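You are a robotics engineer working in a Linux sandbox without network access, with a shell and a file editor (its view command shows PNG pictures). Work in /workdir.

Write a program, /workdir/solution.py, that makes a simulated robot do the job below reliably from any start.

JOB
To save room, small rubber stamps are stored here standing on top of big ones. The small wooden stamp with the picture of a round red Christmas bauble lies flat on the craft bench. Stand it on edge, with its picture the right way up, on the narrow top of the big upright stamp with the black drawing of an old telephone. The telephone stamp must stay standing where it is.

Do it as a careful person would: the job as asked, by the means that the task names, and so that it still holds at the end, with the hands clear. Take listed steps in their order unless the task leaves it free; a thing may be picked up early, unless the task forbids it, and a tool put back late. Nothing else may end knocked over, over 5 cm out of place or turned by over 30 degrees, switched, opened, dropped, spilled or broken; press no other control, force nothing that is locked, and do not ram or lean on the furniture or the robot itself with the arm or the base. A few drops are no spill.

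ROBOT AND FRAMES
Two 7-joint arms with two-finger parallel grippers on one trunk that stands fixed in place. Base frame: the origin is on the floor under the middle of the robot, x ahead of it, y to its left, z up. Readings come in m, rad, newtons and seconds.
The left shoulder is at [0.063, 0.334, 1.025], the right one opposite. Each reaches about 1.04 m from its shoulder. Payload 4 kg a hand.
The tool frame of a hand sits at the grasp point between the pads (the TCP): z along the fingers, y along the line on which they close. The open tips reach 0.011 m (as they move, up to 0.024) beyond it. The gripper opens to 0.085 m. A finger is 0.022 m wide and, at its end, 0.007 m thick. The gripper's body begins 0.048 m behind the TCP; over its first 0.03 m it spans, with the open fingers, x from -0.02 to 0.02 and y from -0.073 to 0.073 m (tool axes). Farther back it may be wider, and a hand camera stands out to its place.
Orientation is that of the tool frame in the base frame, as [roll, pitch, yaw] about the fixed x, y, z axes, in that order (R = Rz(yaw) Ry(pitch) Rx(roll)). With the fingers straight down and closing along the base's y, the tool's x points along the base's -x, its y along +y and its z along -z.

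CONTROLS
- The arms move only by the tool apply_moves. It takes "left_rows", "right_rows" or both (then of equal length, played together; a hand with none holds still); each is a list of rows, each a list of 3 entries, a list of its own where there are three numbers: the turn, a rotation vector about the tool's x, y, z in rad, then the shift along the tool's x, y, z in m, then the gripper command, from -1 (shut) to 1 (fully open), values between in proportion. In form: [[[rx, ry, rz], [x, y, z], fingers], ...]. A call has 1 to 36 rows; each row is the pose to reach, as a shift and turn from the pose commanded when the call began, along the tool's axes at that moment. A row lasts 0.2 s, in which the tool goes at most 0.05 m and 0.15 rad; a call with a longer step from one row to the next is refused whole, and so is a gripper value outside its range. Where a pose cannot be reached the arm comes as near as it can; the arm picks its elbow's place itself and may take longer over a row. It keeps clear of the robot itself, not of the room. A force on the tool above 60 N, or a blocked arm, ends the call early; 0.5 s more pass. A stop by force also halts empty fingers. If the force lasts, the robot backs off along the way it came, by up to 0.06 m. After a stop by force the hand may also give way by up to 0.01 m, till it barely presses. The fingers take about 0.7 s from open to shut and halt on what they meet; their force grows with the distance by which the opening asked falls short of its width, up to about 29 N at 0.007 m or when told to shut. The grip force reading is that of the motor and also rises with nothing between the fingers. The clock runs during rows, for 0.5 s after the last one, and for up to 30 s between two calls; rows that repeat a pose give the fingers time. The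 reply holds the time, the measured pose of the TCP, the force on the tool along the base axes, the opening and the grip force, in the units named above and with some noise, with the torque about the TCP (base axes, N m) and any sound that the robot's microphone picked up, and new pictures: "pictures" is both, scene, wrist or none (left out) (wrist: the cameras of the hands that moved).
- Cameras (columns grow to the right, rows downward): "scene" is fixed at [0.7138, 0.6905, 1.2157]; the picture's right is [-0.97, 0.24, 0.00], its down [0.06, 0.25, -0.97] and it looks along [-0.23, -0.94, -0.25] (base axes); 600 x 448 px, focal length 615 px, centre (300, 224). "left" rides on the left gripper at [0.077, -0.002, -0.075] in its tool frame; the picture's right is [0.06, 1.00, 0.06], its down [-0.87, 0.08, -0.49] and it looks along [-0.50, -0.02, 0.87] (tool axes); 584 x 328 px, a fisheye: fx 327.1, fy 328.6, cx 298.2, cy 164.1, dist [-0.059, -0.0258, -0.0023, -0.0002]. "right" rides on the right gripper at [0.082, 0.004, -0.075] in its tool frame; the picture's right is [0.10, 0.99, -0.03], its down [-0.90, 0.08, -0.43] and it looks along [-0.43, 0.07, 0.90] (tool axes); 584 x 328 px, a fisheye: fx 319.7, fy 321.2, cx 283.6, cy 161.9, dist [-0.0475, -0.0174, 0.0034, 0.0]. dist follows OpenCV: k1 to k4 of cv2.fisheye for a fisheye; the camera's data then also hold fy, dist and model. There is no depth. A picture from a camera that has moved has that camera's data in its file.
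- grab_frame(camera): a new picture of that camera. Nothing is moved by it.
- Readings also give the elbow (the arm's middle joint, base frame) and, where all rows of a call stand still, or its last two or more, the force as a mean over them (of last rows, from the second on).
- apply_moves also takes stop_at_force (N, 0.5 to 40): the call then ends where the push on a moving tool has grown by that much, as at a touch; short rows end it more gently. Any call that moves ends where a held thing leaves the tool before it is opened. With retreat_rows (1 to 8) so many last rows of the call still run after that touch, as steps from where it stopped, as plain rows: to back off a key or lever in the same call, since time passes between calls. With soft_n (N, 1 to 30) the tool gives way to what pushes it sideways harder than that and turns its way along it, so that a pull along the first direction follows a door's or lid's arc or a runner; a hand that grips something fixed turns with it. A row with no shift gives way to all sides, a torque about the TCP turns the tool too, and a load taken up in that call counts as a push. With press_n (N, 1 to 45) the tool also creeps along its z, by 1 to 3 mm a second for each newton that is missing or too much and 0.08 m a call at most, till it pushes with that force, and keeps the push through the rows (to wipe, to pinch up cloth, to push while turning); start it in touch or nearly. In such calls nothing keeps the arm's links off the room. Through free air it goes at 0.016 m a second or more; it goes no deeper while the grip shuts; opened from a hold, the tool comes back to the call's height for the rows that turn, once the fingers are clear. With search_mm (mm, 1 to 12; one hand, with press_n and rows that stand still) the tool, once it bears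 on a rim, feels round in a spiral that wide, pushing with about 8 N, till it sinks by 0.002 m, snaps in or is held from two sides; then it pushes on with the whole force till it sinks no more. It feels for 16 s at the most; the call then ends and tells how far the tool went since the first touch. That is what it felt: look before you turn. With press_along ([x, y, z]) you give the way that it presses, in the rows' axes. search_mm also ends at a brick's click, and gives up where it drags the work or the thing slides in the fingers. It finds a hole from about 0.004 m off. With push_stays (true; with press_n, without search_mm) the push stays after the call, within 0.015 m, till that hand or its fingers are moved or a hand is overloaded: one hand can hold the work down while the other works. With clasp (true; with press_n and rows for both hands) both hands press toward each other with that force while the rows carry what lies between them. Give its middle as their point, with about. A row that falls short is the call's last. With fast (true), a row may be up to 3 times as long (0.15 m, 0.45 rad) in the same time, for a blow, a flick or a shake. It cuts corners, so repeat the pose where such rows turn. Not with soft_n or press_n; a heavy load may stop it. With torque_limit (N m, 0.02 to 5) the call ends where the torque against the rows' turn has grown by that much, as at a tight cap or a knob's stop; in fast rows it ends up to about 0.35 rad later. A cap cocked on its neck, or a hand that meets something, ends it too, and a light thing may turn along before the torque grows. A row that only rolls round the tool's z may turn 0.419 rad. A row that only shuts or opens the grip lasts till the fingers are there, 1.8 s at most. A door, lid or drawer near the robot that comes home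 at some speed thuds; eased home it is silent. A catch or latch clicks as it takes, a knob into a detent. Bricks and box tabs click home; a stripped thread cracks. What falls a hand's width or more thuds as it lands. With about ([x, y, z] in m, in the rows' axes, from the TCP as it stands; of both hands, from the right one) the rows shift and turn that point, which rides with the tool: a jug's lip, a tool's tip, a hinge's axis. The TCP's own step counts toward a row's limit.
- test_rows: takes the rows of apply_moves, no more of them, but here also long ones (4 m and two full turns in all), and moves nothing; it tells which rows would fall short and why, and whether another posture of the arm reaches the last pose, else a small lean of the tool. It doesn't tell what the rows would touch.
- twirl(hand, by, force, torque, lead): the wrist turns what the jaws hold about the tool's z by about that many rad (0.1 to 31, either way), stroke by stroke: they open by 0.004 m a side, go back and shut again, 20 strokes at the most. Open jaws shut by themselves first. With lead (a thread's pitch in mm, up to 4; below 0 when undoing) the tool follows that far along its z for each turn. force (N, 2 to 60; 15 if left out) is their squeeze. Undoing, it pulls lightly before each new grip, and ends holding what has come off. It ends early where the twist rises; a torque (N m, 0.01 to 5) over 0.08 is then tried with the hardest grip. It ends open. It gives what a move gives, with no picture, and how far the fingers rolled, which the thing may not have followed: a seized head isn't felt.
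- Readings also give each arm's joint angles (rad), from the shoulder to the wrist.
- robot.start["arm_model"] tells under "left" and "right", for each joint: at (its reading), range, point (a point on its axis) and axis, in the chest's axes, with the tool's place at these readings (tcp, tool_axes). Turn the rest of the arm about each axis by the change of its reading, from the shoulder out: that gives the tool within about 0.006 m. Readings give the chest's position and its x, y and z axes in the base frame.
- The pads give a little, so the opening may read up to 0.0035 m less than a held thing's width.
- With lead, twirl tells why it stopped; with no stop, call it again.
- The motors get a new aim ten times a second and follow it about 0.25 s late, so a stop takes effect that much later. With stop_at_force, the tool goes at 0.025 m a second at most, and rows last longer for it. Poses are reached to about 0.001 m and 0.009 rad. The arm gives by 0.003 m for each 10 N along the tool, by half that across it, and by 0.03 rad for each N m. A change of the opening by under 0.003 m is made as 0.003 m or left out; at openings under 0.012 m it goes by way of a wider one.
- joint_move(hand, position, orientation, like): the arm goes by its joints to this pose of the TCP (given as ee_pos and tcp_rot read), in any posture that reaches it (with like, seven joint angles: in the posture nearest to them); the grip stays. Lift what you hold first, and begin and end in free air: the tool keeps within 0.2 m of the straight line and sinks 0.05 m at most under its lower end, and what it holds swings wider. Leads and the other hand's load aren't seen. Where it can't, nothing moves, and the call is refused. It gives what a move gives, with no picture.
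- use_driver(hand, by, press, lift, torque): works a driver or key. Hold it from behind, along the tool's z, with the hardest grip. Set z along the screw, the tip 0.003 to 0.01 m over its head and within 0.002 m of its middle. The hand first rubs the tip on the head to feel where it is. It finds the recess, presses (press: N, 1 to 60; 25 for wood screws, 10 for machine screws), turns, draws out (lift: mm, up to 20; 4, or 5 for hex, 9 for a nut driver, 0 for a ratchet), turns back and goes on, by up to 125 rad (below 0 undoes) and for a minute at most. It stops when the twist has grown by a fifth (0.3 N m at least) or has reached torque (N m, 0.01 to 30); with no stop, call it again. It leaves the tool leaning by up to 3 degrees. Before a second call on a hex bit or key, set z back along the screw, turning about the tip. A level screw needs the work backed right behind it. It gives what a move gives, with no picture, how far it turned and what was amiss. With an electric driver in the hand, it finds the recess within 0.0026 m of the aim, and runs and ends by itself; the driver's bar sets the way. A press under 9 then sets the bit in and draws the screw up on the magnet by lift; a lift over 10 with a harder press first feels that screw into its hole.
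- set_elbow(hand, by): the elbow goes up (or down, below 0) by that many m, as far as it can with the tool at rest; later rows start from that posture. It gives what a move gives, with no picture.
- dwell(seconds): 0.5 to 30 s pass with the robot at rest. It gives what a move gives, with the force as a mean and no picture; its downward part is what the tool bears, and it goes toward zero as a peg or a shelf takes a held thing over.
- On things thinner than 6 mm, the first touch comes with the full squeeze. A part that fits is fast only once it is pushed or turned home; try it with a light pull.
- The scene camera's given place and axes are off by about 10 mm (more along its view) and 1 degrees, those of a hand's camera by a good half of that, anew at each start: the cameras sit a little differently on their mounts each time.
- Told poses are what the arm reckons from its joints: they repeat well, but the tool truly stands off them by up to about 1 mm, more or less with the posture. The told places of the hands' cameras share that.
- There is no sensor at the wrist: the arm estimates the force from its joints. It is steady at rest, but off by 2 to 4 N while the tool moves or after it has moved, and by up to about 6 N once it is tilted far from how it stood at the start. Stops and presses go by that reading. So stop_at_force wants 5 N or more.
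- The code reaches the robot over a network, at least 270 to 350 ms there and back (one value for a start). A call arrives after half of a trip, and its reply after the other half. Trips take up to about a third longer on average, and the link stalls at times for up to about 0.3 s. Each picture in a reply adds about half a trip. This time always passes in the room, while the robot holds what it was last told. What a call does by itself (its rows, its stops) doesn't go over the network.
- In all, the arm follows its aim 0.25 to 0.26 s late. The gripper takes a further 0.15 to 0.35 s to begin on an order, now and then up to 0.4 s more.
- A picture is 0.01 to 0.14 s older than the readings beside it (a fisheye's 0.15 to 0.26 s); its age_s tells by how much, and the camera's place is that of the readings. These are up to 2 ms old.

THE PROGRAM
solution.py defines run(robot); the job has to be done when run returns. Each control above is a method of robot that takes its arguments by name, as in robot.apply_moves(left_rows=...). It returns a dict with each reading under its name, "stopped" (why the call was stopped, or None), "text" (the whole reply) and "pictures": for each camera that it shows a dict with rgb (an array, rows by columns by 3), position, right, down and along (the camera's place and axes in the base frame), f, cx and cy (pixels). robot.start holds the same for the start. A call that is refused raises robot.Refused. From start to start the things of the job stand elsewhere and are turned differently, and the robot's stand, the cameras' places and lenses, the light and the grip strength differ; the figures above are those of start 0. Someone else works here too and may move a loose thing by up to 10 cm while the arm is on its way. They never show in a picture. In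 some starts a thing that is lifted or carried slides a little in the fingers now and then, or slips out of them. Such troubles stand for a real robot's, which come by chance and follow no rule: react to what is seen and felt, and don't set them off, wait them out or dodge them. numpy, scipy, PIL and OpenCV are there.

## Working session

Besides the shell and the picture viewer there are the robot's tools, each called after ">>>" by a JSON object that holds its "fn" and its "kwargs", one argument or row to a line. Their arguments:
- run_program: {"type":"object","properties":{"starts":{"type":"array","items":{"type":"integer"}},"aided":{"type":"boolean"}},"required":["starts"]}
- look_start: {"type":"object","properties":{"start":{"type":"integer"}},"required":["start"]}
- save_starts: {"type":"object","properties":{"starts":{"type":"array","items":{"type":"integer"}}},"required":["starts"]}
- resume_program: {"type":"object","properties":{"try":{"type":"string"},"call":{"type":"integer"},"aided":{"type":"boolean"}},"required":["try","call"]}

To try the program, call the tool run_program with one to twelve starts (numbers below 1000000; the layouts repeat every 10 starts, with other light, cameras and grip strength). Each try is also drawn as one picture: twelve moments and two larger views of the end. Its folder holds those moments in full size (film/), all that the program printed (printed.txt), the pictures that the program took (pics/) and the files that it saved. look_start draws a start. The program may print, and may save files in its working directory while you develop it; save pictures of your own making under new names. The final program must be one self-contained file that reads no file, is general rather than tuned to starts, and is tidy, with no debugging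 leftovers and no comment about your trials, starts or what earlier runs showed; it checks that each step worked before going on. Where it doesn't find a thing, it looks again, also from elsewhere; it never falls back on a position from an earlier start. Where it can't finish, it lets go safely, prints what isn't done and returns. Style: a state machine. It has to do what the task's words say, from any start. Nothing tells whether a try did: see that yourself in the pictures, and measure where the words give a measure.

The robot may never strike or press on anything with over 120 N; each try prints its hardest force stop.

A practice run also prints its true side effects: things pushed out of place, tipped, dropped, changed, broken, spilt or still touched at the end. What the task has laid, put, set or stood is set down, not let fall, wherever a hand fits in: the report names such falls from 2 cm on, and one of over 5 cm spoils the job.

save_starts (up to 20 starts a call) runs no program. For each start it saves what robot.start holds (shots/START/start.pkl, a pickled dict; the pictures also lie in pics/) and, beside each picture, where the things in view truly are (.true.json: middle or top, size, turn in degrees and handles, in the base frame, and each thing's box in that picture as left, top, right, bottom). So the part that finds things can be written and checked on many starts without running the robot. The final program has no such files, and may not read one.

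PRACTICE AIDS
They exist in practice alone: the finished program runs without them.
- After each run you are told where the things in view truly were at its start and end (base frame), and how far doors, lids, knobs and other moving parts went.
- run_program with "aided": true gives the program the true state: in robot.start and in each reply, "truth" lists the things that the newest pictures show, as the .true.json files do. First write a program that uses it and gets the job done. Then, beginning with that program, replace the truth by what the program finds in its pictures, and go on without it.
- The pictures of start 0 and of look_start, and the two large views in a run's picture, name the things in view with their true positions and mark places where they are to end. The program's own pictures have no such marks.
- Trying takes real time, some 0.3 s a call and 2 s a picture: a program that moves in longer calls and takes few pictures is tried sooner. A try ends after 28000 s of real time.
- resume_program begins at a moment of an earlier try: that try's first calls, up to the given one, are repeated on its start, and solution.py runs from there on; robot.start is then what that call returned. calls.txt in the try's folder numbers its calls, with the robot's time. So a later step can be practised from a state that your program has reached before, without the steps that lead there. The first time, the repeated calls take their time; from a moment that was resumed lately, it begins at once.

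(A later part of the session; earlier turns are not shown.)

```bash
cd /workdir/dev; ls; wc -l [a-i]_*.py; grep -B8 -A6 "fell short" ../runs/019_start*/dev.txt | cut -c1-260
```

```text
a.txt
a_head.py
b.txt
b_kin.py
bak1
build.sh
c_cam.py
cases.pkl
d_bench.py
dev.txt
devlib.py
ds.py
e_block.py
f_picture.py
front.npy
g_plan.py
h_hand.py
i_job.py
k0.py
lint.py
mounts.pkl
near.pkl
old_f_picture.txt
rub.pkl
stat.sh
sum.sh
t1.py
t10.py
t11.py
t12.py
t13.py
t14.py
t15.py
t16.py
t17.py
t18.py
t19.py
t2.py
t20.py
t21.py
t22.py
t23.py
t24.py
t25.py
t26.py
t27.py
t28.py
t29.py
t3.py
t30.py
t31.py
t32.py
t33.py
t34.py
t35.py
t36.py
t4.py
t5.py
t6.py
t7.py
t8.py
t9.py
v.sh
worlds.pkl
x_blind.py
x_collect.py
x_drag.py
x_drag2.py
x_flip.py
x_moved.py
   63 a_head.py
   94 b_kin.py
  169 c_cam.py
  108 d_bench.py
  196 e_block.py
  264 f_picture.py
  297 g_plan.py
  150 h_hand.py
  421 i_job.py
 1762 total
../runs/019_start20005/dev.txt-    151.6000 r 24 err [-0.4 -0.5  5.2] 0.0080 F [-0.4, -0.6, 2.7] w 0.0520  ["right joints allow a turn about the tool's z of: [1.571, -4.887]"]
../runs/019_start20005/dev.txt-    152.6000 r 1 err [0.  0.1 0. ] 0.0000 F [-0.3, -0.4, 2.7] w 0.0520  ["right joints allow a turn about the tool's z of: [1.571, -4.887]"]
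../runs/019_start20005/dev.txt-  held [-0.2 -0.1  0.3] [-0. -0.  0.] [20] bau [0.7744 0.1506 0.9699] yaw -8.2 tilt 0.3 w 52.0 score 0.96
../runs/019_start20005/dev.txt-  touched True off [ 0.0005  0.0002 -0.0006]
../runs/019_start20005/dev.txt-STATE release right cpu 18.5
../runs/019_start20005/dev.txt-    155.2000 r 3 err [ 0.  -0.1 -0.1] 0.0000 F [0.2, 0.0, -2.1] w 0.0580  ["right joints allow a turn about the tool's z of: [1.571, -4.887]"]
../runs/019_start20005/dev.txt-    157.1000 r 3 err [0.  0.  0.2] 0.0000 F [0.2, 0.0, -2.1] w 0.0740  ["right joints allow a turn about the tool's z of: [1.571, -4.887]"]
../runs/019_start20005/dev.txt-    159.2000 r 6 err [-0.3  0.7 -6.1] 0.0010 F [-0.1, 0.7, -1.0] w 0.0740  ["right joints allow a turn about the tool's z of: [1.571, -4.887]"]
../runs/019_start20005/dev.txt:SETBACK the arm fell short [0.7641 0.0809 1.0077]
../runs/019_start20005/dev.txt-STATE recover right cpu 18.5
../runs/019_start20005/dev.txt-    160.7000 r 3 err [ 0.4 -0.1  0.4] 0.0010 F [-0.1, 0.2, -0.6] w 0.0740  ["right joints allow a turn about the tool's z of: [1.571, -4.887]"]
../runs/019_start20005/dev.txt-    162.7000 r 6 err [0.  0.1 0.2] 0.0000 F [0.9, 0.2, -2.7] w 0.0740  ["right joints allow a turn about the tool's z of: [1.571, -5.061]"]
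../runs/019_start20005/dev.txt-STATE locate right cpu 18.5
../runs/019_start20005/dev.txt-    163.8000 r 1 err [ 0.2 -0.3  0.1] 0.0000 F [1.1, 0.0, -2.6] w 0.0740  ["right joints allow a turn about the tool's z of: [1.571, -5.061]"]
../runs/019_start20005/dev.txt-  glimpse [21] bau [0.7743 0.1506 0.9704] yaw -7.5 tilt 0.0 w 52.0 score 0.96
--
../runs/019_start5444/dev.txt-    145.4000 r 25 err [0.  0.1 6.2] 0.0060 F [0.9, -0.8, 8.2] w 0.0519  ["right joints allow a turn about the tool's z of: [1.396, -5.585]"]
../runs/019_start5444/dev.txt-    146.4000 r 1 err [0. 0. 0.] 0.0000 F [0.9, -0.8, 8.3] w 0.0519  ["right joints allow a turn about the tool's z of: [1.396, -5.585]"]
../runs/019_start5444/dev.txt-  held [-0.1  0.2 -0.1] [0.  0.1 0. ] [20] bau [0.7254 0.2174 0.975 ] yaw -13.8 tilt 0.1 w 52.0 score 0.96
../runs/019_start5444/dev.txt-  touched True off [0.0005 0.0002 0.0004]
../runs/019_start5444/dev.txt-STATE release right cpu 18.6
../runs/019_start5444/dev.txt-    149.1000 r 3 err [ 0.  -0.1  0. ] 0.0000 F [1.9, -0.3, 1.8] w 0.0585  ["right joints allow a turn about the tool's z of: [1.396, -5.585]"]
../runs/019_start5444/dev.txt-    150.9000 r 3 err [0. 0. 0.] 0.0000 F [1.8, -0.3, 1.7] w 0.0745  ["right joints allow a turn about the tool's z of: [1.396, -5.585]"]
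../runs/019_start5444/dev.txt-    152.9000 r 6 err [-0.6  0.5 -6.4] 0.0020 F [2.8, 0.3, 1.1] w 0.0745  ["right joints allow a turn about the tool's z of: [1.571, -5.76]"]
../runs/019_start5444/dev.txt:SETBACK the arm fell short [0.7102 0.1536 1.023 ]
../runs/019_start5444/dev.txt-STATE recover right cpu 18.6
../runs/019_start5444/dev.txt-    154.3000 r 3 err [ 0.1  0.3 -0.1] 0.0020 F [2.8, 0.4, 1.1] w 0.0745  ["right joints allow a turn about the tool's z of: [1.571, -5.76]"]
../runs/019_start5444/dev.txt-    156.3000 r 6 err [-0.2 -0.3  0.4] 0.0030 F [3.4, 0.1, 0.2] w 0.0745  ["right joints allow a turn about the tool's z of: [1.396, -5.76]"]
../runs/019_start5444/dev.txt-STATE locate right cpu 18.6
../runs/019_start5444/dev.txt-    157.4000 r 1 err [ 0.5 -0.4 -0.1] 0.0010 F [3.1, 0.6, -0.1] w 0.0745  ["right joints allow a turn about the tool's z of: [1.396, -5.76]"]
../runs/019_start5444/dev.txt-  glimpse [21] bau [0.7255 0.2159 0.975 ] yaw -13.6 tilt 0.0 w 52.0 score 0.95
```

```bash
cd /workdir/dev; cat g_plan.py
```

```text
from f_picture import *  #DEV


# ---------------------------------------------------------------------------------------------
# Planning
# ---------------------------------------------------------------------------------------------

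CLUTTER_HEIGHT = 0.028
FULL_OPENING = 0.085
PLAY = 0.022                # how much wider than the stamp the fingers open
LIFT = 0.04
SAFE_GAPS = (0.025, 0.015, 0.008, 0.018)
# How far a path rises over its higher end, and between which shares of its length it climbs.
CLIMBS = ((0, 0, 0.7), (0, 0, 0.3), (0, -1, 0), (0.04, 0, 0.2), (0.07, -1, 0), (0.12, -1, 0), (0.17, -1, 0))
CAMERA = np.array([0.08, 0.0, -0.077])
SIGHT = np.array([-0.43, 0.0, 0.9])


def hand_spheres(opening):
    """Fingers, linkage, wrist and camera as rows of x, y, z and radius in the tool frame."""
    y, tip = opening / 2, tip_reach(max(opening - PLAY, 0))
    fingers = [(x, y + 0.004, tip - 0.005, 0.006) for x in (-0.006, 0.006)]
    fingers += [(0, y + 0.005, tip - 0.022, 0.012), (0, y + 0.012, -0.033, 0.018), (0, 0.052, -0.065, 0.023)]
    body = [(0, 0, -0.07, 0.024), (-0.05, 0, -0.11, 0.025), (0.045, 0, -0.17, 0.045), (*CAMERA, 0.026)]
    body += [(0, 0, z, 0.047) for z in (-0.115, -0.18, -0.245, -0.31)]
    return np.vstack([fingers, np.multiply(fingers, (1, -1, 1, 1)), body])


OPEN_HAND = hand_spheres(FULL_OPENING)


def tool_turn(heading, tilt):
    """Fingers tilted from straight down toward the heading, camera on the upper side; below 0, all the other way."""
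    return turn(heading * UP) @ turn([0, -tilt, 0]) @ np.diag([1.0, -1.0, -1.0])


def spaced(poses, step=0.03, angle=0.11):
    """The path with poses put in between, so that no step is longer or turns farther than given."""
    path = poses[:1]
    for a, b in zip(poses, poses[1:]):
        count = int(np.ceil(max(norm(b.p - a.p) / step, a.angle_to(b) / angle) - 1e-6))
        path += [a.toward(b, (k + 1) / count) for k in range(count)]
    return path


def shows_face(held):
    """Whether the hand's camera has a fair view of a large face of the small stamp when it is held so."""
    return facing(BAUBLE, held.inward(CAMERA))[1] > 0.3


def backed_off(arm, tool):
    return arm.within_reach(tool.shifted(0.02 * UP - 0.06 * tool.R[:, 2]), 0.002)


def lifted(arm, tool, by=LIFT):
    return arm.within_reach(tool.shifted(by * UP), 0.002)


@dataclass
class Surroundings:
    """What the hand keeps clear of; small is the small stamp, or the place where it would be most in the way."""
    bench: Bench = None
    telephone: Stamp = None
    small: Stamp = None

    def gaps(self, p, R, spheres):
        """For tool poses (p, R): the hand's distance to the telephone stamp, the bench, clutter and the small stamp."""
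        middles, radii = p[:, None] + spheres[:, :3] @ R.transpose(0, 2, 1), spheres[:, 3]
        gaps = np.ones((4,) + middles.shape[:2])
        if self.telephone:
            gaps[0] = self.telephone.distance(middles) - radii
        if self.bench:
            height = middles[..., 2] - self.bench.z
            gaps[1] = np.where(radii > 0.015, height - radii, height - radii + 0.012)
            gaps[2] = np.hypot(self.bench.clutter_distance(middles), np.maximum(height - CLUTTER_HEIGHT, 0)) - radii
        if self.small:
            gaps[3] = self.small.distance(middles) - radii
        return gaps.min(axis=2)

    def gaps_along(self, path, spheres):
        return self.gaps(np.array([pose.p for pose in path]), np.array([pose.R for pose in path]), spheres)

    def is_clear(self, path, spheres):
        """Whether the path keeps its distance from everything, or at least as much of it as its ends do."""
        gaps = self.gaps_along(path, spheres)
        return np.all(gaps.min(axis=1) > np.minimum(SAFE_GAPS, gaps[:, [0, -1]].min(axis=1) - 0.003))

    def routes(self, arm, a, b, spheres=OPEN_HAND, climbs=CLIMBS):
        """Clear paths from a to b, rolling the hand the short way and, if that is long too, the other way."""
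        axis = np.cross(a.R[:, 2], b.R[:, 2])
        swing = unit(axis) * np.arctan2(norm(axis), a.R[:, 2] @ b.R[:, 2])
        short = rotvec((turn(swing) @ a.R).T @ b.R)[2]
        for roll in [short] + [short - 2 * np.pi * np.sign(short)] * int(abs(short) > 1.8):
            t = np.linspace(0, 1, 3 + int(max(norm(b.p - a.p) / 0.025, np.hypot(roll, norm(swing)) / 0.1)))
            R = turn(np.outer(t, swing)) @ a.R @ turn(np.outer(t * roll, UP))
            for rise, *ramp in climbs:
                p, top = a.p + np.outer(t, b.p - a.p), max(a.p[2], b.p[2]) + rise
                p[:, 2] = np.minimum(np.interp(t, ramp, (a.p[2], top)), np.interp(1 - t, ramp, (b.p[2], top)))
                path = spaced([a] + [arm.within_reach(Pose(*pose), 0.004) for pose in zip(p, R)] + [b])
                if self.is_clear(path, spheres):
                    yield path
                    break

    def carries(self, arm, step, tool):
        """Paths that bring the held stamp to just over its target: over the bench, and low as far as may be."""
        place = step.ending(arm)[0]
        telephone, bench = self.gaps_along([place], hand_spheres(step.width + PLAY))[:2, 0]
        if telephone < 0.002 or bench < 0.007 or arm.slack(place.p, place.R) < 0 or place.R[2, 2] > -0.12:
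            return
        over = lifted(arm, place, 0.025 if step.final else LIFT)
        spheres = np.vstack([hand_spheres(step.width), (*step.held.p, 0.038)])
        line = np.linspace((tool @ step.held).p, step.target.p, 50)
        line[:, 2] = self.telephone.pose.p[2]
        apart = np.mean(self.telephone.distance(line) > 0.07)
        climbs = ((0, apart - 0.1, apart), (0, apart - 0.25, apart - 0.1)) * int(step.final) + CLIMBS
        for path in replace(self, small=None).routes(arm, tool, over, spheres, climbs):
            depths = self.bench.depth(np.array([pose.p for pose in path]))
            if depths.min() > min(0.03, depths[0] - 0.01, depths[-1] - 0.01):
                yield path


@dataclass
class Transfer:
    """Which arm holds the stamp how, and where it takes it; with a width of 0 it drags the stamp there."""
    side: str
    grasp: int
    held: Pose
    width: float
    target: Pose
    final: bool
    path: list = None

    @property
    def free_opening(self):
        return self.width + PLAY if self.width else 0.0

    def ending(self, arm):
        """The tool's poses as it sets the stamp down and after it has let go."""
        place = self.target @ self.held.inverse()
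        return [place, backed_off(arm, place)]


class Planner:
    """Finds the cheapest chain of grasps and set-downs that ends on the telephone stamp."""

    def __init__(self, arms, working_arm, surroundings, stamp):
        self.arms, self.stamp = arms, stamp
        self.arm_costs = np.array([0.0 if arm is working_arm else 0.25 for arm in arms.values()])
        self.surroundings = replace(surroundings, small=None)
        self.holds, self.widths, self.grasp_costs = zip(*self._grasps())
        self.p, self.R, self.rest_costs, self.final = map(np.array, zip(*self._rests()))
        self.costs = self._hold_costs(self.p, self.R, self.final, self.holds, self.widths)
        onward = np.where(self.final, 0.0, np.inf)
        for _ in range(3):
            self.values = self.rest_costs + onward
            onward = np.where(self.final, 0.0, self._onward_costs(self.costs))
        self.values = self.rest_costs + onward

    def _grasps(self):
        """The stamp's pose in the tool frame, the width held, and a cost for grasps that show it poorly."""
        stamp = self.stamp
        for axis, sign, angle in product(range(3), (1, -1), np.radians(np.arange(0, 360, 10))):
            y = sign * np.eye(3)[axis]
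            z = turn(angle * y) @ np.eye(3)[axis - 1]
            x = np.cross(y, z)
            width = 2 * stamp.half[axis] + DIE_DEPTH * (axis == 1)
            tip = 0.01 * z + (0, DIE_DEPTH / 2 * (axis == 1), 0)
            if abs(z[1]) > 0.3:
                far_face = stamp.half[1] + DIE_DEPTH * (z[1] > 0)
                tip[1] -= np.sign(z[1]) * max(abs(tip[1]) + 0.011 * abs(x[1]) + 0.003 - far_face, 0)
            tool = Pose(tip - tip_reach(width) * z, np.column_stack([x, y, z]))
            rubber, steepness = facing(stamp, tool.outward(CAMERA))
            yield tool.inverse(), width, np.interp(steepness, (0.3, 0.35, 0.55), (1.0, 0.2, 0.0)) + 0.2 * rubber

    def _rests(self):
        """Where the stamp may be set down: place, turn, cost, and whether that finishes the job."""
        bench, telephone = self.surroundings.bench, self.surroundings.telephone
        for along, askew, reverse in product((0, -0.01, 0.01), np.radians([0, -6, 6, -15, 15]), (0, 1)):
            on_top = Pose(np.array([along, 0, telephone.half[2] + self.stamp.half[2]]),
                          turn((askew + np.pi * reverse) * UP))
            pose = telephone.pose @ on_top
            yield pose.p, pose.R, 50 * abs(along) + 15 * abs(askew) + 0.1 * reverse, True
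        spots = Grid(0.03, x=(0.45, 0.9), y=(-0.42, 0.43)).points(bench.z).reshape(-1, 3)
        spots = spots[(bench.room(spots) > 0.05) & (telephone.distance(spots) > 0.085)]
        costs = (0.5 * (norm(spots - self.stamp.pose.p) + norm(spots - telephone.pose.p))
                 + 6 * np.maximum(0.1 - bench.depth(spots), 0) + 5 * np.maximum(0.14 - telephone.distance(spots), 0))
        chosen = []
        for i in np.argsort(spots[:, 0]):
            if len(chosen) < 40 and all(norm(spots[i] - spots[j]) > 0.04 for j in chosen):
                chosen.append(i)
        for R, face_cost in zip(resting_turns(24), np.repeat((0.0, 0.2, 0.4, 0.4, 0.4, 0.8), 24)):
            height = self.stamp.rest_height(R)
            for i in chosen:
                yield spots[i] + height * UP, R, costs[i] + face_cost, False

    def _hold_costs(self, p, R, on_top, holds, widths):
        """Cost of holding the stamp as it rests, by arm, hold and rest; inf where that can't be done."""
        costs = np.full((len(self.arms), len(holds), len(p)), np.inf)
        for g, (held, width) in enumerate(zip(holds, widths)):
            tool = held.inverse()
            upward = R[:, 2] @ tool.R
            fit = np.flatnonzero((np.abs(upward[:, 1]) < 0.15) & (upward[:, 2] < -0.3) & (shows_face(held) | ~on_top))
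            tool_p, tool_R = p[fit] + R[fit] @ tool.p, R[fit] @ tool.R
            spheres = hand_spheres(width + PLAY)
            telephone, bench, clutter, _ = np.minimum(
                self.surroundings.gaps(tool_p, tool_R, spheres),
                self.surroundings.gaps(tool_p + 0.015 * UP - 0.045 * tool_R[:, :, 2], tool_R, spheres))
            telephone = telephone + 0.035 * (on_top[fit] & (telephone > 0.004))
            cost = (np.interp(telephone, (0.006, 0.02, 0.04), (3, 0.6, 0), left=np.inf)
                    + np.interp(bench, (0.008, 0.015), (0.3, 0), left=np.inf)
                    + np.interp(clutter, (-0.015, 0.0, 0.008), (4, 0.7, 0), left=np.inf)
                    + np.interp(-upward[fit, 2], (0.3, 0.5, 0.7), (0.4, 0.1, 0)))
            for a, arm in enumerate(self.arms.values()):
                slack = arm.slack(tool_p + 0.03 * UP, tool_R)
                wrist = tool_p - arm.hand * tool_R[:, :, 2]
                outward = np.sum(unit(wrist - arm.shoulder) * tool_R[:, :, 2], axis=1)
                costs[a, g, fit] = (cost + np.interp(slack, (0.004, 0.015, 0.04), (0.8, 0.25, 0), left=np.inf)
                                    + np.interp(outward, (-0.6, -0.3), (0.5, 0), left=np.inf)
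                                    + np.interp(np.abs(wrist[:, 1]), (0.48, 0.56), (0, 0.3), right=np.inf))
        return costs

    def _transfer_costs(self):
        """By arm and grasp: the cost of all that follows once the stamp is taken that way."""
        fixed = 1 + np.add.outer(self.arm_costs, self.grasp_costs)
        return fixed + (self.costs + self.values).min(axis=2)

    def _onward_costs(self, hold_costs):
        """By rest: the cost of taking the stamp up in the best way, and of all that follows."""
        return (hold_costs + self._transfer_costs()[..., None]).min(axis=(0, 1))

    def _targets(self, costs, count):
        """The cheapest rests that differ in the stamp's turn."""
        found = []
        for s in np.argsort(costs)[:400]:
            if np.isfinite(costs[s]) and not any(np.allclose(self.R[s], self.R[other]) for other in found):
                found.append(s)
                if len(found) == count:
                    break
        return found

    def transfers(self, pose, on_top, banned):
        """First steps for the stamp resting at pose, best first, each with its path."""
        take = self._hold_costs(pose.p[None], pose.R[None], np.array([on_top]), self.holds, self.widths)[..., 0]
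        totals, sides, options = take + self._transfer_costs() + self.arm_costs[:, None], list(self.arms), []
        for a, g in zip(*np.nonzero(np.isfinite(totals))):
            if (sides[a], g) not in banned:
                onward = self.costs[a, g] + self.values
                options += [(totals[a, g] + onward[s] - onward.min(), sides[a], g, s) for s in self._targets(onward, 8)]
        for cost, side, g, s in sorted(options)[:150]:
            arm = self.arms[side]
            step = Transfer(side, g, self.holds[g], self.widths[g], Pose(self.p[s], self.R[s]), self.final[s])
            grasp = pose @ step.held.inverse()
            start = backed_off(arm, grasp)
            for carry in self.surroundings.carries(arm, step, lifted(arm, grasp)):
                step.path = spaced([start, grasp] + carry + step.ending(arm))
                if arm.strain(arm.postures(start), step.path).min() < 0.3:
                    step.cost = cost  #DEV
                    yield step
                    break

    def drags(self, pose, banned):
        """Ways to slide a stamp that can't be grasped to where it can, under the shut fingertips; best first."""
        bench, telephone = self.surroundings.bench, self.surroundings.telephone
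        if np.abs(pose.R[2]).max() < 0.99 or pose.p[2] > bench.z + self.stamp.rest_height(pose.R) + 0.008:
            return
        outline, shifts = self.stamp.at(pose).edge_pieces(self.stamp)[:, ::4].reshape(-1, 3), [np.zeros(3)]
        for angle, length in product(np.radians(np.arange(0, 360, 10)), (0.03, 0.06, 0.09, 0.13)):
            way = np.outer(np.linspace(0, length, 9), turn(angle * UP)[:, 0])
            gaps = np.array([telephone.distance(outline + way[:, None]).min(axis=1),
                             bench.clutter_distance(pose.p + way), bench.depth(pose.p + way)])
            if np.all(gaps.min(axis=1) > np.minimum(gaps[:, 0] - 0.001, (0.012, 0.04, 0.06))):
                shifts.append(way[-1])
        places = pose.p + shifts, np.tile(pose.R, (len(shifts), 1, 1)), np.zeros(len(shifts), bool)
        top, presses = pose.p + self.stamp.rest_height(-pose.R) * UP, []
        for heading, tilt in np.radians(list(product(range(0, 360, 10), (-65, -50, -35, -15, 15, 35, 50, 65)))):
            R = tool_turn(heading, tilt)
            presses.append(Pose(top - R @ (-0.011 * np.sign(tilt), 0, tip_reach(0)), R).inverse() @ pose)
        costs = self._hold_costs(*places, presses, np.zeros(len(presses)))
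        onward = self._onward_costs(self._hold_costs(*places, self.holds, self.widths))
        totals = costs[..., :1] + costs + np.minimum(onward, 10 + 20 * places[0][:, 0]) + 3 * norm(np.array(shifts))
        totals[..., 0] = np.inf
        for a, g, s in zip(*np.unravel_index(np.argsort(totals, axis=None)[:300], totals.shape)):
            side, arm = list(self.arms.items())[a]
            step = Transfer(side, -1 - g, presses[g], 0.0, pose.shifted(shifts[s]), False)
            press = pose @ step.held.inverse()
            step.path = spaced([backed_off(arm, press), press] + step.ending(arm))
            if (np.isfinite(totals[a, g, s]) and (side, step.grasp) not in banned
                    and self.surroundings.gaps_along(step.path, hand_spheres(0.0))[0].min() > 0.006
                    and arm.strain(arm.postures(step.path[0]), step.path).min() < 0.3):
                step.cost = totals[a, g, s]  #DEV
                yield step

    def set_downs(self, step):
        """Other places for a stamp that is already held, best first."""
        costs = self._hold_costs(self.p, self.R, self.final, [step.held], [step.width])
        costs = costs[list(self.arms).index(step.side), 0] + np.minimum(self.values, 50)
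        return [replace(step, target=Pose(self.p[s], self.R[s]), final=self.final[s]) for s in self._targets(costs, 30)]
```

```bash
cd /workdir/dev; cat h_hand.py
```

```text
from g_plan import *  #DEV


# ---------------------------------------------------------------------------------------------
# One arm of the robot
# ---------------------------------------------------------------------------------------------

REC = []  #DEV
class Hindered(Exception):
    """A move could not be made, or ended before its goal."""


class Arm(Kinematics):
    """Moves one arm, and keeps its camera's correction."""

    def __init__(self, robot, side):
        super().__init__(robot.start, side)
        self.robot, self.side, self.reply = robot, side, robot.start
        self.mount = np.zeros(6)
        self.grip = 1.0
        self.parked = False

    @property
    def pose(self):
        return Pose(np.array(self.reply[self.side + "_ee_pos"]),
                    Rotation.from_euler("xyz", self.reply[self.side + "_tcp_rot"]).as_matrix())

    @property
    def joints(self):
        return np.array(self.reply[self.side + "_joint angles"])

    @property
    def opening(self):
        return self.reply[self.side + "_gripper_width"]

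    def is_at(self, pose, within=0.006):
        return norm(self.pose.p - pose.p) < within and self.pose.angle_to(pose) < 8 * within

    def _rows(self, path):
        """The path as rows, with turns that run on smoothly past half a circle."""
        rows, last = [], np.zeros(3)
        for step in (self.pose.inverse() @ pose for pose in path):
            short = rotvec(step.R)
            long = short - 2 * np.pi * unit(short)
            last = short if norm(short - last) <= norm(long - last) else long
            rows.append([last.tolist(), step.p.tolist(), self.grip])
        return {self.side + "_rows": rows}

    def _play(self, path, **options):
        self.reply = self.robot.apply_moves(**self._rows(path), **options)
        r = self.reply; log("   ", r["t"], self.side[0], len(path), "err", np.round((self.pose.p - path[-1].p) * 1000, 1), round(float(self.pose.angle_to(path[-1])), 3), "F", r[self.side + "_force"], "w", self.opening, r["stopped"] or "", [l for l in r["text"].split("\n") if not l.startswith(("t:", "left_", "right_", "chest"))] or "")  #DEV

    def follow(self, path, **options):
        """Goes along a path, in as many calls as it takes."""
        while path:
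            path = spaced([self.pose] + path, 0.045, 0.12)[1:] or [self.pose]
            part = list(takewhile(lambda pose: self.pose.angle_to(pose) < 2.2, path[:36]))
            self._play(part, **options)
            if self.reply["stopped"] or not self.is_at(part[-1]):
                raise Hindered(self.reply["stopped"] or "the arm fell short")
            path = path[len(part):]

    def can_follow(self, path):
        picks = np.unique(np.linspace(0, len(path) - 1, 36).round().astype(int))
        reply = self.robot.test_rows(**self._rows([path[i] for i in picks]))
        log("    test", reply["text"][:200])  #DEV
        return not any("fall short" in key for key in reply)

    def touch_down(self, by):
        """Lowers the hand slowly by up to that much; tells whether it met something."""
        goal = self.pose.shifted(-by * UP)
        self._play(spaced([self.pose, goal], max(0.0005, by / 35))[1:], stop_at_force=6)
        return bool(self.reply["stopped"]) or self.pose.p[2] > goal.p[2] + 0.003

    def slide(self, shift):
        """Moves level while pressing down lightly, then eases off."""
        way = spaced([self.pose, self.pose.shifted(shift * (1, 1, 0))], 0.005)[1:]
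        self._play(way, press_n=8, press_along=(-UP @ self.pose.R).tolist())
        self._play([self.pose.shifted(0.015 * UP)])

    def set_opening(self, opening):
        self.grip = float(np.clip(2 * opening / FULL_OPENING - 1, -1, 1))
        self._play([self.pose] * 3)

    def look(self):
        self._play([self.pose], pictures="wrist")
        pictures = self.reply["pictures"]
        if self.side not in pictures:
            pictures = self.robot.grab_frame(camera=self.side)["pictures"]
        REC.append(dict(side=self.side, reply=self.reply, pic=pictures[self.side], mount=self.mount, state=STATE[0]))  #DEV
        TRUTH.update({t["name"]: t for t in self.reply.get("truth", [])})  #DEV
        return View(pictures[self.side], self.mount, self.pose, self.opening)

    def viewpoint(self, point, aside, tilt, distance, lowest):
        """A pose that shows the point; aside turns the view from the shoulder's line toward the other arm."""
        line = point - self.shoulder
        R = tool_turn(np.arctan2(line[1], line[0]) - self.outside * np.radians(aside), np.radians(tilt))
        sight = R @ SIGHT
        nearest = point - R @ CAMERA
        return self.within_reach(Pose(nearest - sight * max(distance, (nearest[2] - lowest) / sight[2]), R))

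    def travel(self, surroundings, goal, onward=()):
        """Brings the empty hand to the goal, in a posture from which it can follow the onward path; tells if it did."""
        self.parked = False
        for route in surroundings.routes(self, self.pose, goal):
            if self.strain([self.joints], route + list(onward))[0] < 0.25 and self.can_follow(route):
                self.follow(route)
                return True
        safe = surroundings.bench.z + 0.26 if surroundings.bench else max(self.pose.p[2], goal.p[2])
        here, there = (self.within_reach(pose.shifted(max(safe - pose.p[2], 0) * UP), 0.03)
                       for pose in (self.pose, goal))
        if not np.isfinite(self.strain([self.joints], spaced([self.pose, here]))[0]):
            here = self.within_reach(Pose(here.p, turn(np.cross(UP, here.R[:, 2])) @ here.R), 0.03)
        up, down = (next(surroundings.routes(self, *ends), None) for ends in ((self.pose, here), (there, goal)))
        if up is None or down is None:
            log("    NO WAY")  #DEV
            return False
        postures = self.postures(there)
        costs = self.strain(postures, down + list(onward)) + 0.02 * norm(postures - self.joints)
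        if not np.isfinite(costs.min()):
            log("    NO POSTURE")  #DEV
            return False
        if self.pose.p[2] < safe - 0.01:
            self.follow(up)
        for best in np.argsort(costs)[:min(3, np.isfinite(costs).sum())]:
            try:
                self.reply = self.robot.joint_move(
                    hand=self.side, position=there.p.tolist(), like=postures[best].tolist(),
                    orientation=Rotation.from_matrix(there.R).as_euler("xyz").tolist())
            except self.robot.Refused as e:  #DEV
                log("REFUSED", e); continue  #DEV
            except self.robot.Refused:
                continue
            log("    joint_move", self.reply["t"], postures[best].round(2), self.joints.round(2), costs[best], self.reply["stopped"])  #DEV
            if not self.is_at(there):
                raise Hindered(self.reply["stopped"] or "the arm fell short")
            self.follow(down)
            return True
        return False

    def park(self, surroundings):
        if not self.parked:
            place = self.shoulder + (0.48, 0.14 * self.outside, 0.18)
            self.parked = self.travel(surroundings, Pose(place, tool_turn(0.2 * self.outside, 0.5)))
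STATE = [None]; TRUTH = {}  #DEV
def terr(st, name="bauble stamp"):  #DEV
    t = TRUTH.get(name); P = st.pose; c = P.outward(np.array([0, .0025, 0]))  #DEV
    s = f"[{len(REC) - 1}] {name[:3]} {c.round(4)} yaw {np.degrees(np.arctan2(P.R[1, 0], P.R[0, 0])):.1f} tilt {np.degrees(np.arccos(np.clip(P.R[2, 2], -1, 1))):.1f} w {st.half[0] * 2000:.1f} score {st.score:.2f}"  #DEV
    REC[-1].setdefault("fits", []).append((name, P.p, P.R, st.half))  #DEV
    return s + (f" | ERR {np.round((c - t['centre']) * 1000, 1)} true {t['yaw']} {t['tilt']}" if t else "")  #DEV
```

```bash
cd /workdir/dev; cat i_job.py
```

```text
from h_hand import *  #DEV


# ---------------------------------------------------------------------------------------------
# The job, as a state machine: each state is a method that returns the next state
# ---------------------------------------------------------------------------------------------

# Views of the bench from afar: ahead of and inward from the shoulder (m), turn aside and tilt (degrees).
OVERVIEWS = (((0.66, 0.08, -20, 40), (0.68, 0.27, 0, 25), (0.70, 0.41, 30, 55)),
             ((0.62, 0.55, 25, 50), (0.80, 0.40, -20, 55), (0.55, 0.30, 0, 25), (0.72, -0.10, -10, 45)))
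# Views of one thing from nearby: turn aside and tilt (degrees).
CLOSE_UPS = ((35, 60), (0, 35), (-35, 60))
SIDE_VIEWS = ((-65, 60), (65, 60))
HOVER = 0.006
MOST_SETBACKS = 30
MOST_PLANS = 40


class Job:
    def __init__(self, robot):
        self.robot = robot
        self.arms = {side: Arm(robot, side) for side in ("right", "left")}
        self.arm = self.arms["right"]
        self.surroundings = Surroundings()
        self.stamp = BAUBLE
        self.old_views, self.new_views = [], []
        self.step = None
        self.trail = []                 # the tool's way since it took the stamp; empty while nothing is held
        self.tried = set()              # grasps that were tried on the stamp as it rests now
        self.telephone_doubted = False
        self.setbacks = self.plans = self.lifts = 0
        self.trouble = None

    def run(self):
        state = self.survey
        while state:
            STATE[0] = state.__name__; log("STATE", state.__name__, self.arm.side, "cpu %.1f" % time.process_time())  #DEV
            try:
                state = state()
            except (Hindered, self.robot.Refused) as reason:
                state = self.setback(str(reason), self.recover)

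    def setback(self, reason, state, weight=1):
        """Counts a step that didn't work, and goes on with the given state unless there were too many."""
        print("Setback:", reason)
        log("SETBACK", reason, self.arm.pose.p)  #DEV
        self.trouble = reason
        self.setbacks += weight
        return state if self.setbacks <= MOST_SETBACKS else self.give_up

    # ----- looking -----

    @property
    def other_arm(self):
        return next(arm for arm in self.arms.values() if arm is not self.arm)

    @property
    def telephone(self):
        return self.surroundings.telephone

    @property
    def level(self):
        """The bench's height or, until that is measured, the middle of the range searched for it."""
        return self.surroundings.bench.z if self.surroundings.bench else self.arm.shoulder[2] - 0.16

    def views_from(self, poses):
        """Pictures from those of the poses that the arm can get to."""
        for pose in poses:
            if self.arm.travel(self.surroundings, pose):
                yield self.arm.look()

    def overviews(self, group):
        arm, z = self.arm, self.level
        points = [np.append(arm.shoulder[:2] + (ahead, -inward * arm.outside), z) for ahead, inward, _, _ in group]
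        return self.views_from(arm.viewpoint(point, *view[2:], 0.38, z + 0.22) for point, view in zip(points, group))

    def near_viewpoint(self, point, aside, tilt):
        for lowest in (0.14, 0.16, 0.18, 0.2, 0.22):
            pose = self.arm.viewpoint(point, aside, tilt, 0.2, self.level + lowest)
            if self.surroundings.gaps_along([pose], OPEN_HAND).min() > 0.03:
                break
        return pose

    def close_ups(self, point, angles=CLOSE_UPS):
        return self.views_from(self.near_viewpoint(point, aside, tilt) for aside, tilt in angles)

    def two_views_of(self, stamp):
        """Two pictures, well apart, that show one of the stamp's large faces."""
        options = []
        for aside, tilt in product((-60, -30, 0, 30, 60), (30, 50, 62)):
            pose = self.near_viewpoint(stamp.pose.p, aside, tilt)
            eye = pose.outward(CAMERA)
            worth = min(plainness(stamp, eye, self.telephone), 0.6) - 0.002 * abs(aside) - 0.006 * abs(tilt - 50)
            options.append((pose, eye, worth + 2 * unit(stamp.pose.p - eye) @ pose.R @ SIGHT))
        a, b = max(combinations(options, 2),
                   key=lambda pair: pair[0][2] + pair[1][2] + 4 * min(norm(pair[0][1] - pair[1][1]), 0.08))
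        return list(self.views_from(sorted((a[0], b[0]), key=self.arm.pose.angle_to)))

    def search_views(self):
        """The newest pictures, then more from ever farther round the small stamp's last known place."""
        yield from reversed(self.new_views)
        if self.stamp.pose:
            yield self.arm.look()
            yield from self.close_ups(np.append(self.stamp.pose.p[:2], self.level))
        for group in OVERVIEWS:
            yield from self.overviews(group)
        yield from self.close_ups(self.telephone.pose.p + (0.04, 0, 0), SIDE_VIEWS)

    def rests_as_known(self):
        """Whether the small stamp is seen where it should rest; None if the camera can't tell from here."""
        view = self.arm.look()
        if plainness(self.stamp, view.pose.p, self.telephone) < 0.35:
            log("  resting unseen")  #DEV
            return None
        seen = fit_resting([view], self.stamp, self.telephone)
        log("  resting", round(float(plainness(self.stamp, view.pose.p, self.telephone)), 2), terr(seen))  #DEV
        if seen.score < GOOD_MATCH:
            return False
        before, self.stamp, self.surroundings.small = self.stamp.pose, seen, seen
        return bool(norm(seen.pose.p - before.p) < 0.007 and seen.pose.angle_to(before) < 0.12)

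    def see_in_hand(self):
        """Measures how the stamp sits between the fingers, unless only its edge shows; returns the picture."""
        view, held = self.arm.look(), self.step.held
        if not self.holds_stamp():
            raise Hindered("the small stamp is no longer held")
        seen = fit_held(view, self.stamp, held) if shows_face(held) else self.stamp.at(view.tool @ held)
        if seen is None:
            raise Hindered("the small stamp can't be made out between the fingers")
        d = view.tool.inverse() @ seen.pose; log("  held", np.round((d.p - self.step.held.p) * 1000, 1), np.degrees(rotvec(d.R @ self.step.held.R.T)).round(1), terr(seen))  #DEV
        self.stamp, self.step.held = seen, view.tool.inverse() @ seen.pose
        return view

    def confirm_telephone(self, view):
        """Whether the telephone stamp is seen under the held stamp; the target follows small corrections."""
        known = self.telephone
        seen = fit_telephone([view], known, [0.0015, 0.0015, 0.001, 0.008], [self.stamp])
        log("  tel now", np.round(known.pose.inward(seen.pose.p) * 1000, 1), terr(seen, "telephone stamp"))  #DEV
        if seen.score < 0.17 or norm(seen.pose.p - known.pose.p) > 0.004:
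            return False
        self.step.target = seen.pose @ known.pose.inverse() @ self.step.target
        self.surroundings.telephone = seen
        return True

    def is_on_top(self):
        return bool(self.stamp.pose.p[2] > self.telephone.top[2])

    def is_in_place(self):
        """Whether the small stamp stands upright, and squarely enough, near the middle of the narrow top."""
        local = self.telephone.pose.inverse() @ self.stamp.pose
        off = np.abs(local.p - (self.telephone.half[2] + self.stamp.half[2]) * UP)
        return local.R[2, 2] > 0.99 and abs(local.R[0, 0]) > 0.9 and np.all(off < (0.022, 0.0065, 0.008))

    def lose_track(self):
        """Until the small stamp is seen again, the hand keeps out of all the room over the telephone stamp."""
        half = np.array([self.telephone.half[0] + 0.01, 0.02, 0.03])
        self.surroundings.small = Stamp(half, (0, 0), Pose(self.telephone.top + half[2] * UP, self.telephone.pose.R))

    # ----- handling -----

    def holds_stamp(self):
        return abs(self.arm.opening + 0.0015 - self.step.width) < 0.005

    def gauge(self):
        """Takes the stamp's size as the middle one of three: as drawn, as seen and as felt across a long side."""
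        if self.step.width > 0.04:
            seen = self.stamp.half[0] / BAUBLE.half[0]
            felt = seen * self.arm.opening / self.step.width
            self.stamp = replace(self.stamp, half=BAUBLE.half * np.median([1, seen, felt]))

    def destinations(self):
        if self.step.target and (shows_face(self.step.held) or not self.step.final):
            yield self.step
        yield from Planner(self.arms, self.arm, self.surroundings, self.stamp).set_downs(self.step)

    def withdraw(self):
        """Backs the open hand away, or raises it where the telephone stamp is behind it."""
        here, spheres = self.arm.pose, hand_spheres(self.arm.opening)
        for goal in (backed_off(self.arm, here), lifted(self.arm, here, 0.06)):
            path = spaced([here, goal], 0.012)
            gaps = self.surroundings.gaps_along(path, spheres)[0]
            if gaps.min() > min(0.005, gaps[0] - 0.001):
                return self.arm.follow(path)

    def let_go(self):
        self.trail = []
        self.arm.set_opening(self.step.free_opening)
        self.withdraw()

    def return_stamp(self):
        """Takes the held stamp back along the way it came and sets it down by touch."""
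        arm = self.arm
        reached = np.argmin([norm(pose.p - arm.pose.p) + 0.1 * pose.angle_to(arm.pose) for pose in self.trail])
        arm.follow(self.trail[reached::-1], stop_at_force=15)
        for _ in range(3):
            if arm.pose.p[2] > self.trail[0].p[2] - LIFT + 0.004:
                arm.touch_down(arm.pose.p[2] - self.trail[0].p[2] + LIFT + 0.003)
        self.stamp = self.stamp.at(arm.pose @ self.step.held)
        self.let_go()

    # ----- states -----

    def survey(self):
        """Finds the bench and the telephone stamp with the working arm's camera, and corrects that camera."""
        self.other_arm.park(self.surroundings)
        views, last_seen = [], self.telephone
        for group in OVERVIEWS:
            views += self.overviews(group)
            if len(views) < 2:
                continue
            calibrate(views, self.level)
            z = bench_height(views, self.level, 0.12)
            telephone = z and find_telephone(views, z, last_seen)
            if not telephone:
                continue
            self.surroundings.telephone = telephone
            self.surroundings.bench = self.surroundings.bench or Bench(views, z, [telephone])
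            views += self.close_ups(telephone.top)
            calibrate(views, z)
            z = bench_height(views, z, 0.02) or z
            telephone = fit_telephone(views, telephone, [0.004, 0.004, 0.003, 0.03, 0.02])
            telephone = fit_telephone(views, telephone, [0.001, 0.001, 0.001, 0.01, 0.01])
            log("  ", terr(telephone, "telephone stamp"), telephone_look(views, telephone), self.arm.mount * 1000)  #DEV
            if telephone.score > 0.25 and telephone_look(views, telephone) > 0.55:
                self.surroundings.telephone, self.surroundings.bench = telephone, Bench(views, z, [telephone])
                self.old_views, self.new_views = self.old_views[-8:], views
                return self.locate
        self.arm, self.surroundings.telephone = self.other_arm, last_seen
        return self.setback("the upright telephone stamp was not found", self.survey, weight=10)

    def locate(self):
        """Finds the small stamp, measures it from two sides and maps the free room on the bench."""
        def find(view):
            return find_bauble(view, self.stamp, self.telephone, self.level)

        for glimpse in filter(None, map(find, self.search_views())):
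            log("  glimpse", terr(glimpse))  #DEV
            views = self.two_views_of(glimpse)
            glimpse = next(filter(None, map(find, reversed(views))), glimpse)
            found = fit_loose(views, glimpse, self.telephone, size_too=self.stamp.pose is None)
            log("  located", terr(found))  #DEV
            if found.score < GOOD_MATCH and fit_resting(views[-1:], found, self.telephone).score < GOOD_MATCH:
                continue
            if self.stamp.pose and norm(found.pose.p - self.stamp.pose.p) > 0.01:
                self.tried.clear()
            for view in self.new_views + views:
                view.usable[view.outline(found.pose.outward(1.2 * found.corners()))] = 0
            self.old_views, self.new_views = self.old_views + self.new_views + views, []
            self.stamp = self.surroundings.small = found
            self.surroundings.bench = Bench(self.old_views, self.level, [self.telephone, found])
            return self.finish if self.is_in_place() else self.plan
        self.arm = self.other_arm
        return self.setback("the small stamp was not found", self.survey, weight=8)

    def plan(self):
        """Chooses the next grasp and set-down; an arm that takes over first measures everything itself."""
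        self.plans += 1
        if self.plans > MOST_PLANS:
            return self.setback("the small stamp was taken up too often", self.give_up)
        planner = Planner(self.arms, self.arm, self.surroundings, self.stamp)
        step = next(chain(planner.transfers(self.stamp.pose, self.is_on_top(), self.tried),
                          planner.drags(self.stamp.pose, self.tried)), None)
        if step is None:
            self.tried.clear()
            return self.setback("no way was found to take the small stamp and stand it up", self.locate, weight=8)
        st = step; log("  plan", st.side, st.grasp, st.cost, st.final, st.target.p, (self.stamp.pose @ st.held.inverse()).R[:, 2], (st.target @ st.held.inverse()).R[:, 2])  #DEV
        if step.side != self.arm.side:
            self.arm = self.other_arm
            return self.survey
        self.step = step
        self.tried.add((step.side, step.grasp))
        return self.approach

    def approach(self):
        """Brings the hand in front of the stamp and makes sure that it still rests there."""
        arm, step = self.arm, self.step
        arm.set_opening(step.free_opening)
        if not (arm.travel(self.surroundings, step.path[0], step.path) and arm.can_follow(step.path)):
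            return self.setback("the arm can't follow the planned way", self.plan)
        if self.rests_as_known() is False:
            return self.setback("the small stamp has moved", self.locate)
        return self.grasp if step.width else self.drag

    def drag(self):
        """Slides the stamp over the bench under the shut fingertips."""
        arm, step = self.arm, self.step
        over = self.stamp.pose.shifted(HOVER * UP) @ step.held.inverse()
        arm.follow(spaced([arm.pose, over], 0.005), stop_at_force=10)
        if not arm.touch_down(2.5 * HOVER):
            raise Hindered("the fingertips did not meet the small stamp")
        arm.slide(step.target.p - self.stamp.pose.p)
        self.withdraw()
        self.stamp = self.surroundings.small = self.stamp.at(step.target)
        return self.locate

    def grasp(self):
        arm, step = self.arm, self.step
        arm.follow(spaced([arm.pose, self.stamp.pose @ step.held.inverse()], 0.005), stop_at_force=10)
        if self.rests_as_known() is False:
            raise Hindered("the small stamp has moved")
        arm.set_opening(0.0)
        if not self.holds_stamp():
            raise Hindered("the fingers did not close on the small stamp")
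        self.gauge()
        self.trail, self.lifts = [lifted(arm, arm.pose)], 0
        return self.lift

    def lift(self):
        self.lifts += 1
        self.arm.follow(spaced([self.arm.pose, lifted(self.arm, self.arm.pose, LIFT / self.lifts)], 0.012))
        self.see_in_hand()
        return self.carry

    def carry(self):
        """Carries the stamp to just over its target, or over another if it now sits too differently for that."""
        arm = self.arm
        for step in self.destinations():
            for path in self.surroundings.carries(arm, step, arm.pose):
                whole = spaced(path + step.ending(arm))
                if np.isfinite(arm.strain([arm.joints], whole)[0]) and arm.can_follow(whole):
                    self.step, self.trail = step, self.trail + path
                    arm.follow(spaced(path, 0.02))
                    return self.aim
        return self.setback("there is no way to set the small stamp down as it is held", self.put_back)

    def aim(self):
        """Lines the stamp up closely over its target, by sight."""
        arm, step = self.arm, self.step
        view = self.see_in_hand()
        if step.final:
            # A doubt is settled by one new survey, which then counts for more than this single picture.
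            self.telephone_doubted = not (self.confirm_telephone(view) or self.telephone_doubted)
            if self.telephone_doubted:
                return self.setback("the telephone stamp is not seen where it was", self.put_back)
        over = step.target.shifted(HOVER * UP)
        for within in (0.0015, 0.0015, 0.002, 0.0025, 0.003):
            arm.follow(spaced([arm.pose, over @ step.held.inverse()], 0.004, 0.04), stop_at_force=10)
            self.see_in_hand()
            within *= 1 if step.final else 2
            if norm(self.stamp.pose.p - over.p) < within and self.stamp.pose.angle_to(over) < 16 * within:
                return self.lower
        raise Hindered("the small stamp could not be lined up over its place")

    def lower(self):
        """Lowers the stamp until it bears, and makes sure that it bears on its place."""
        target, within = self.step.target, 0.004 if self.step.final else 0.008
        for deepest, highest in ((0.006, 0.003), (0.01, 0.006)):
            touched = self.arm.touch_down(self.stamp.pose.p[2] - target.p[2] + deepest)
            self.see_in_hand()
            off = self.stamp.pose.p - target.p
            log("  touched", touched, "off", off)  #DEV
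            if norm(off[:2]) > within or self.stamp.pose.angle_to(target) > 20 * within:
                break
            if touched and off[2] < highest:
                return self.release
        raise Hindered("the small stamp did not come to bear on its place")

    def release(self):
        self.stamp = self.stamp.at(Pose(self.stamp.pose.p, self.step.target.R))
        self.arm.set_opening(self.step.width + 0.006)
        self.let_go()
        self.tried.clear()
        return self.check

    def check(self):
        """Looks whether the stamp stayed as it was set down."""
        if self.rests_as_known():
            return self.finish if self.is_in_place() else self.plan
        if self.step.final:
            self.lose_track()
        return self.locate

    def finish(self):
        """Takes the hand well clear and looks once more."""
        arm = self.arm
        arm.travel(self.surroundings, arm.within_reach(arm.pose.shifted(0.01 * UP - 0.08 * arm.pose.R[:, 2])))
        if self.rests_as_known() is False:
            self.lose_track()
            return self.setback("the small stamp did not stay on the telephone stamp", self.survey)
        print("Done: the bauble stamp stands upright on the telephone stamp.")

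    def put_back(self):
        self.return_stamp()
        self.lose_track()
        return self.survey

    def recover(self):
        """Goes on after a move that went wrong: with the stamp if it is still held, else by looking for it."""
        arm, was_held = self.arm, bool(self.trail)
        if was_held and arm.grip == -1:
            arm.set_opening(0.0)
            if arm.opening > self.stamp.half[1]:
                if self.step.target and not self.step.final:
                    self.surroundings.bench.mark_taken(self.step.target.p)
                    self.step.target = None
                return self.lift if self.lifts < 3 and self.holds_stamp() else self.put_back
        if was_held:
            self.stamp, self.trail = self.stamp.at(arm.pose @ self.step.held), []
            self.tried.clear()
            self.lose_track()
        with suppress(Hindered):
            if self.step and arm.pose.p[2] < self.level + 0.18:
                self.let_go()
        near_telephone = was_held and self.telephone.distance(self.stamp.pose.p) < 0.1
        return self.survey if near_telephone or not self.old_views else self.locate

    def give_up(self):
        """Lets go safely and tells what is left undone."""
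        with suppress(Hindered, self.robot.Refused):
            if self.trail and self.arm.opening > self.stamp.half[1]:
                self.return_stamp()
            elif self.step and self.arm.pose.p[2] < self.level + 0.18:
                self.let_go()
        print(f"Not done: the bauble stamp was not stood on the telephone stamp ({self.trouble}).")


def run(robot):
    try: Job(robot).run()  #DEV
    finally: pickle.dump((robot.start, REC), open("rec.pkl", "wb"))  #DEV
    return  #DEV
    Job(robot).run()
```

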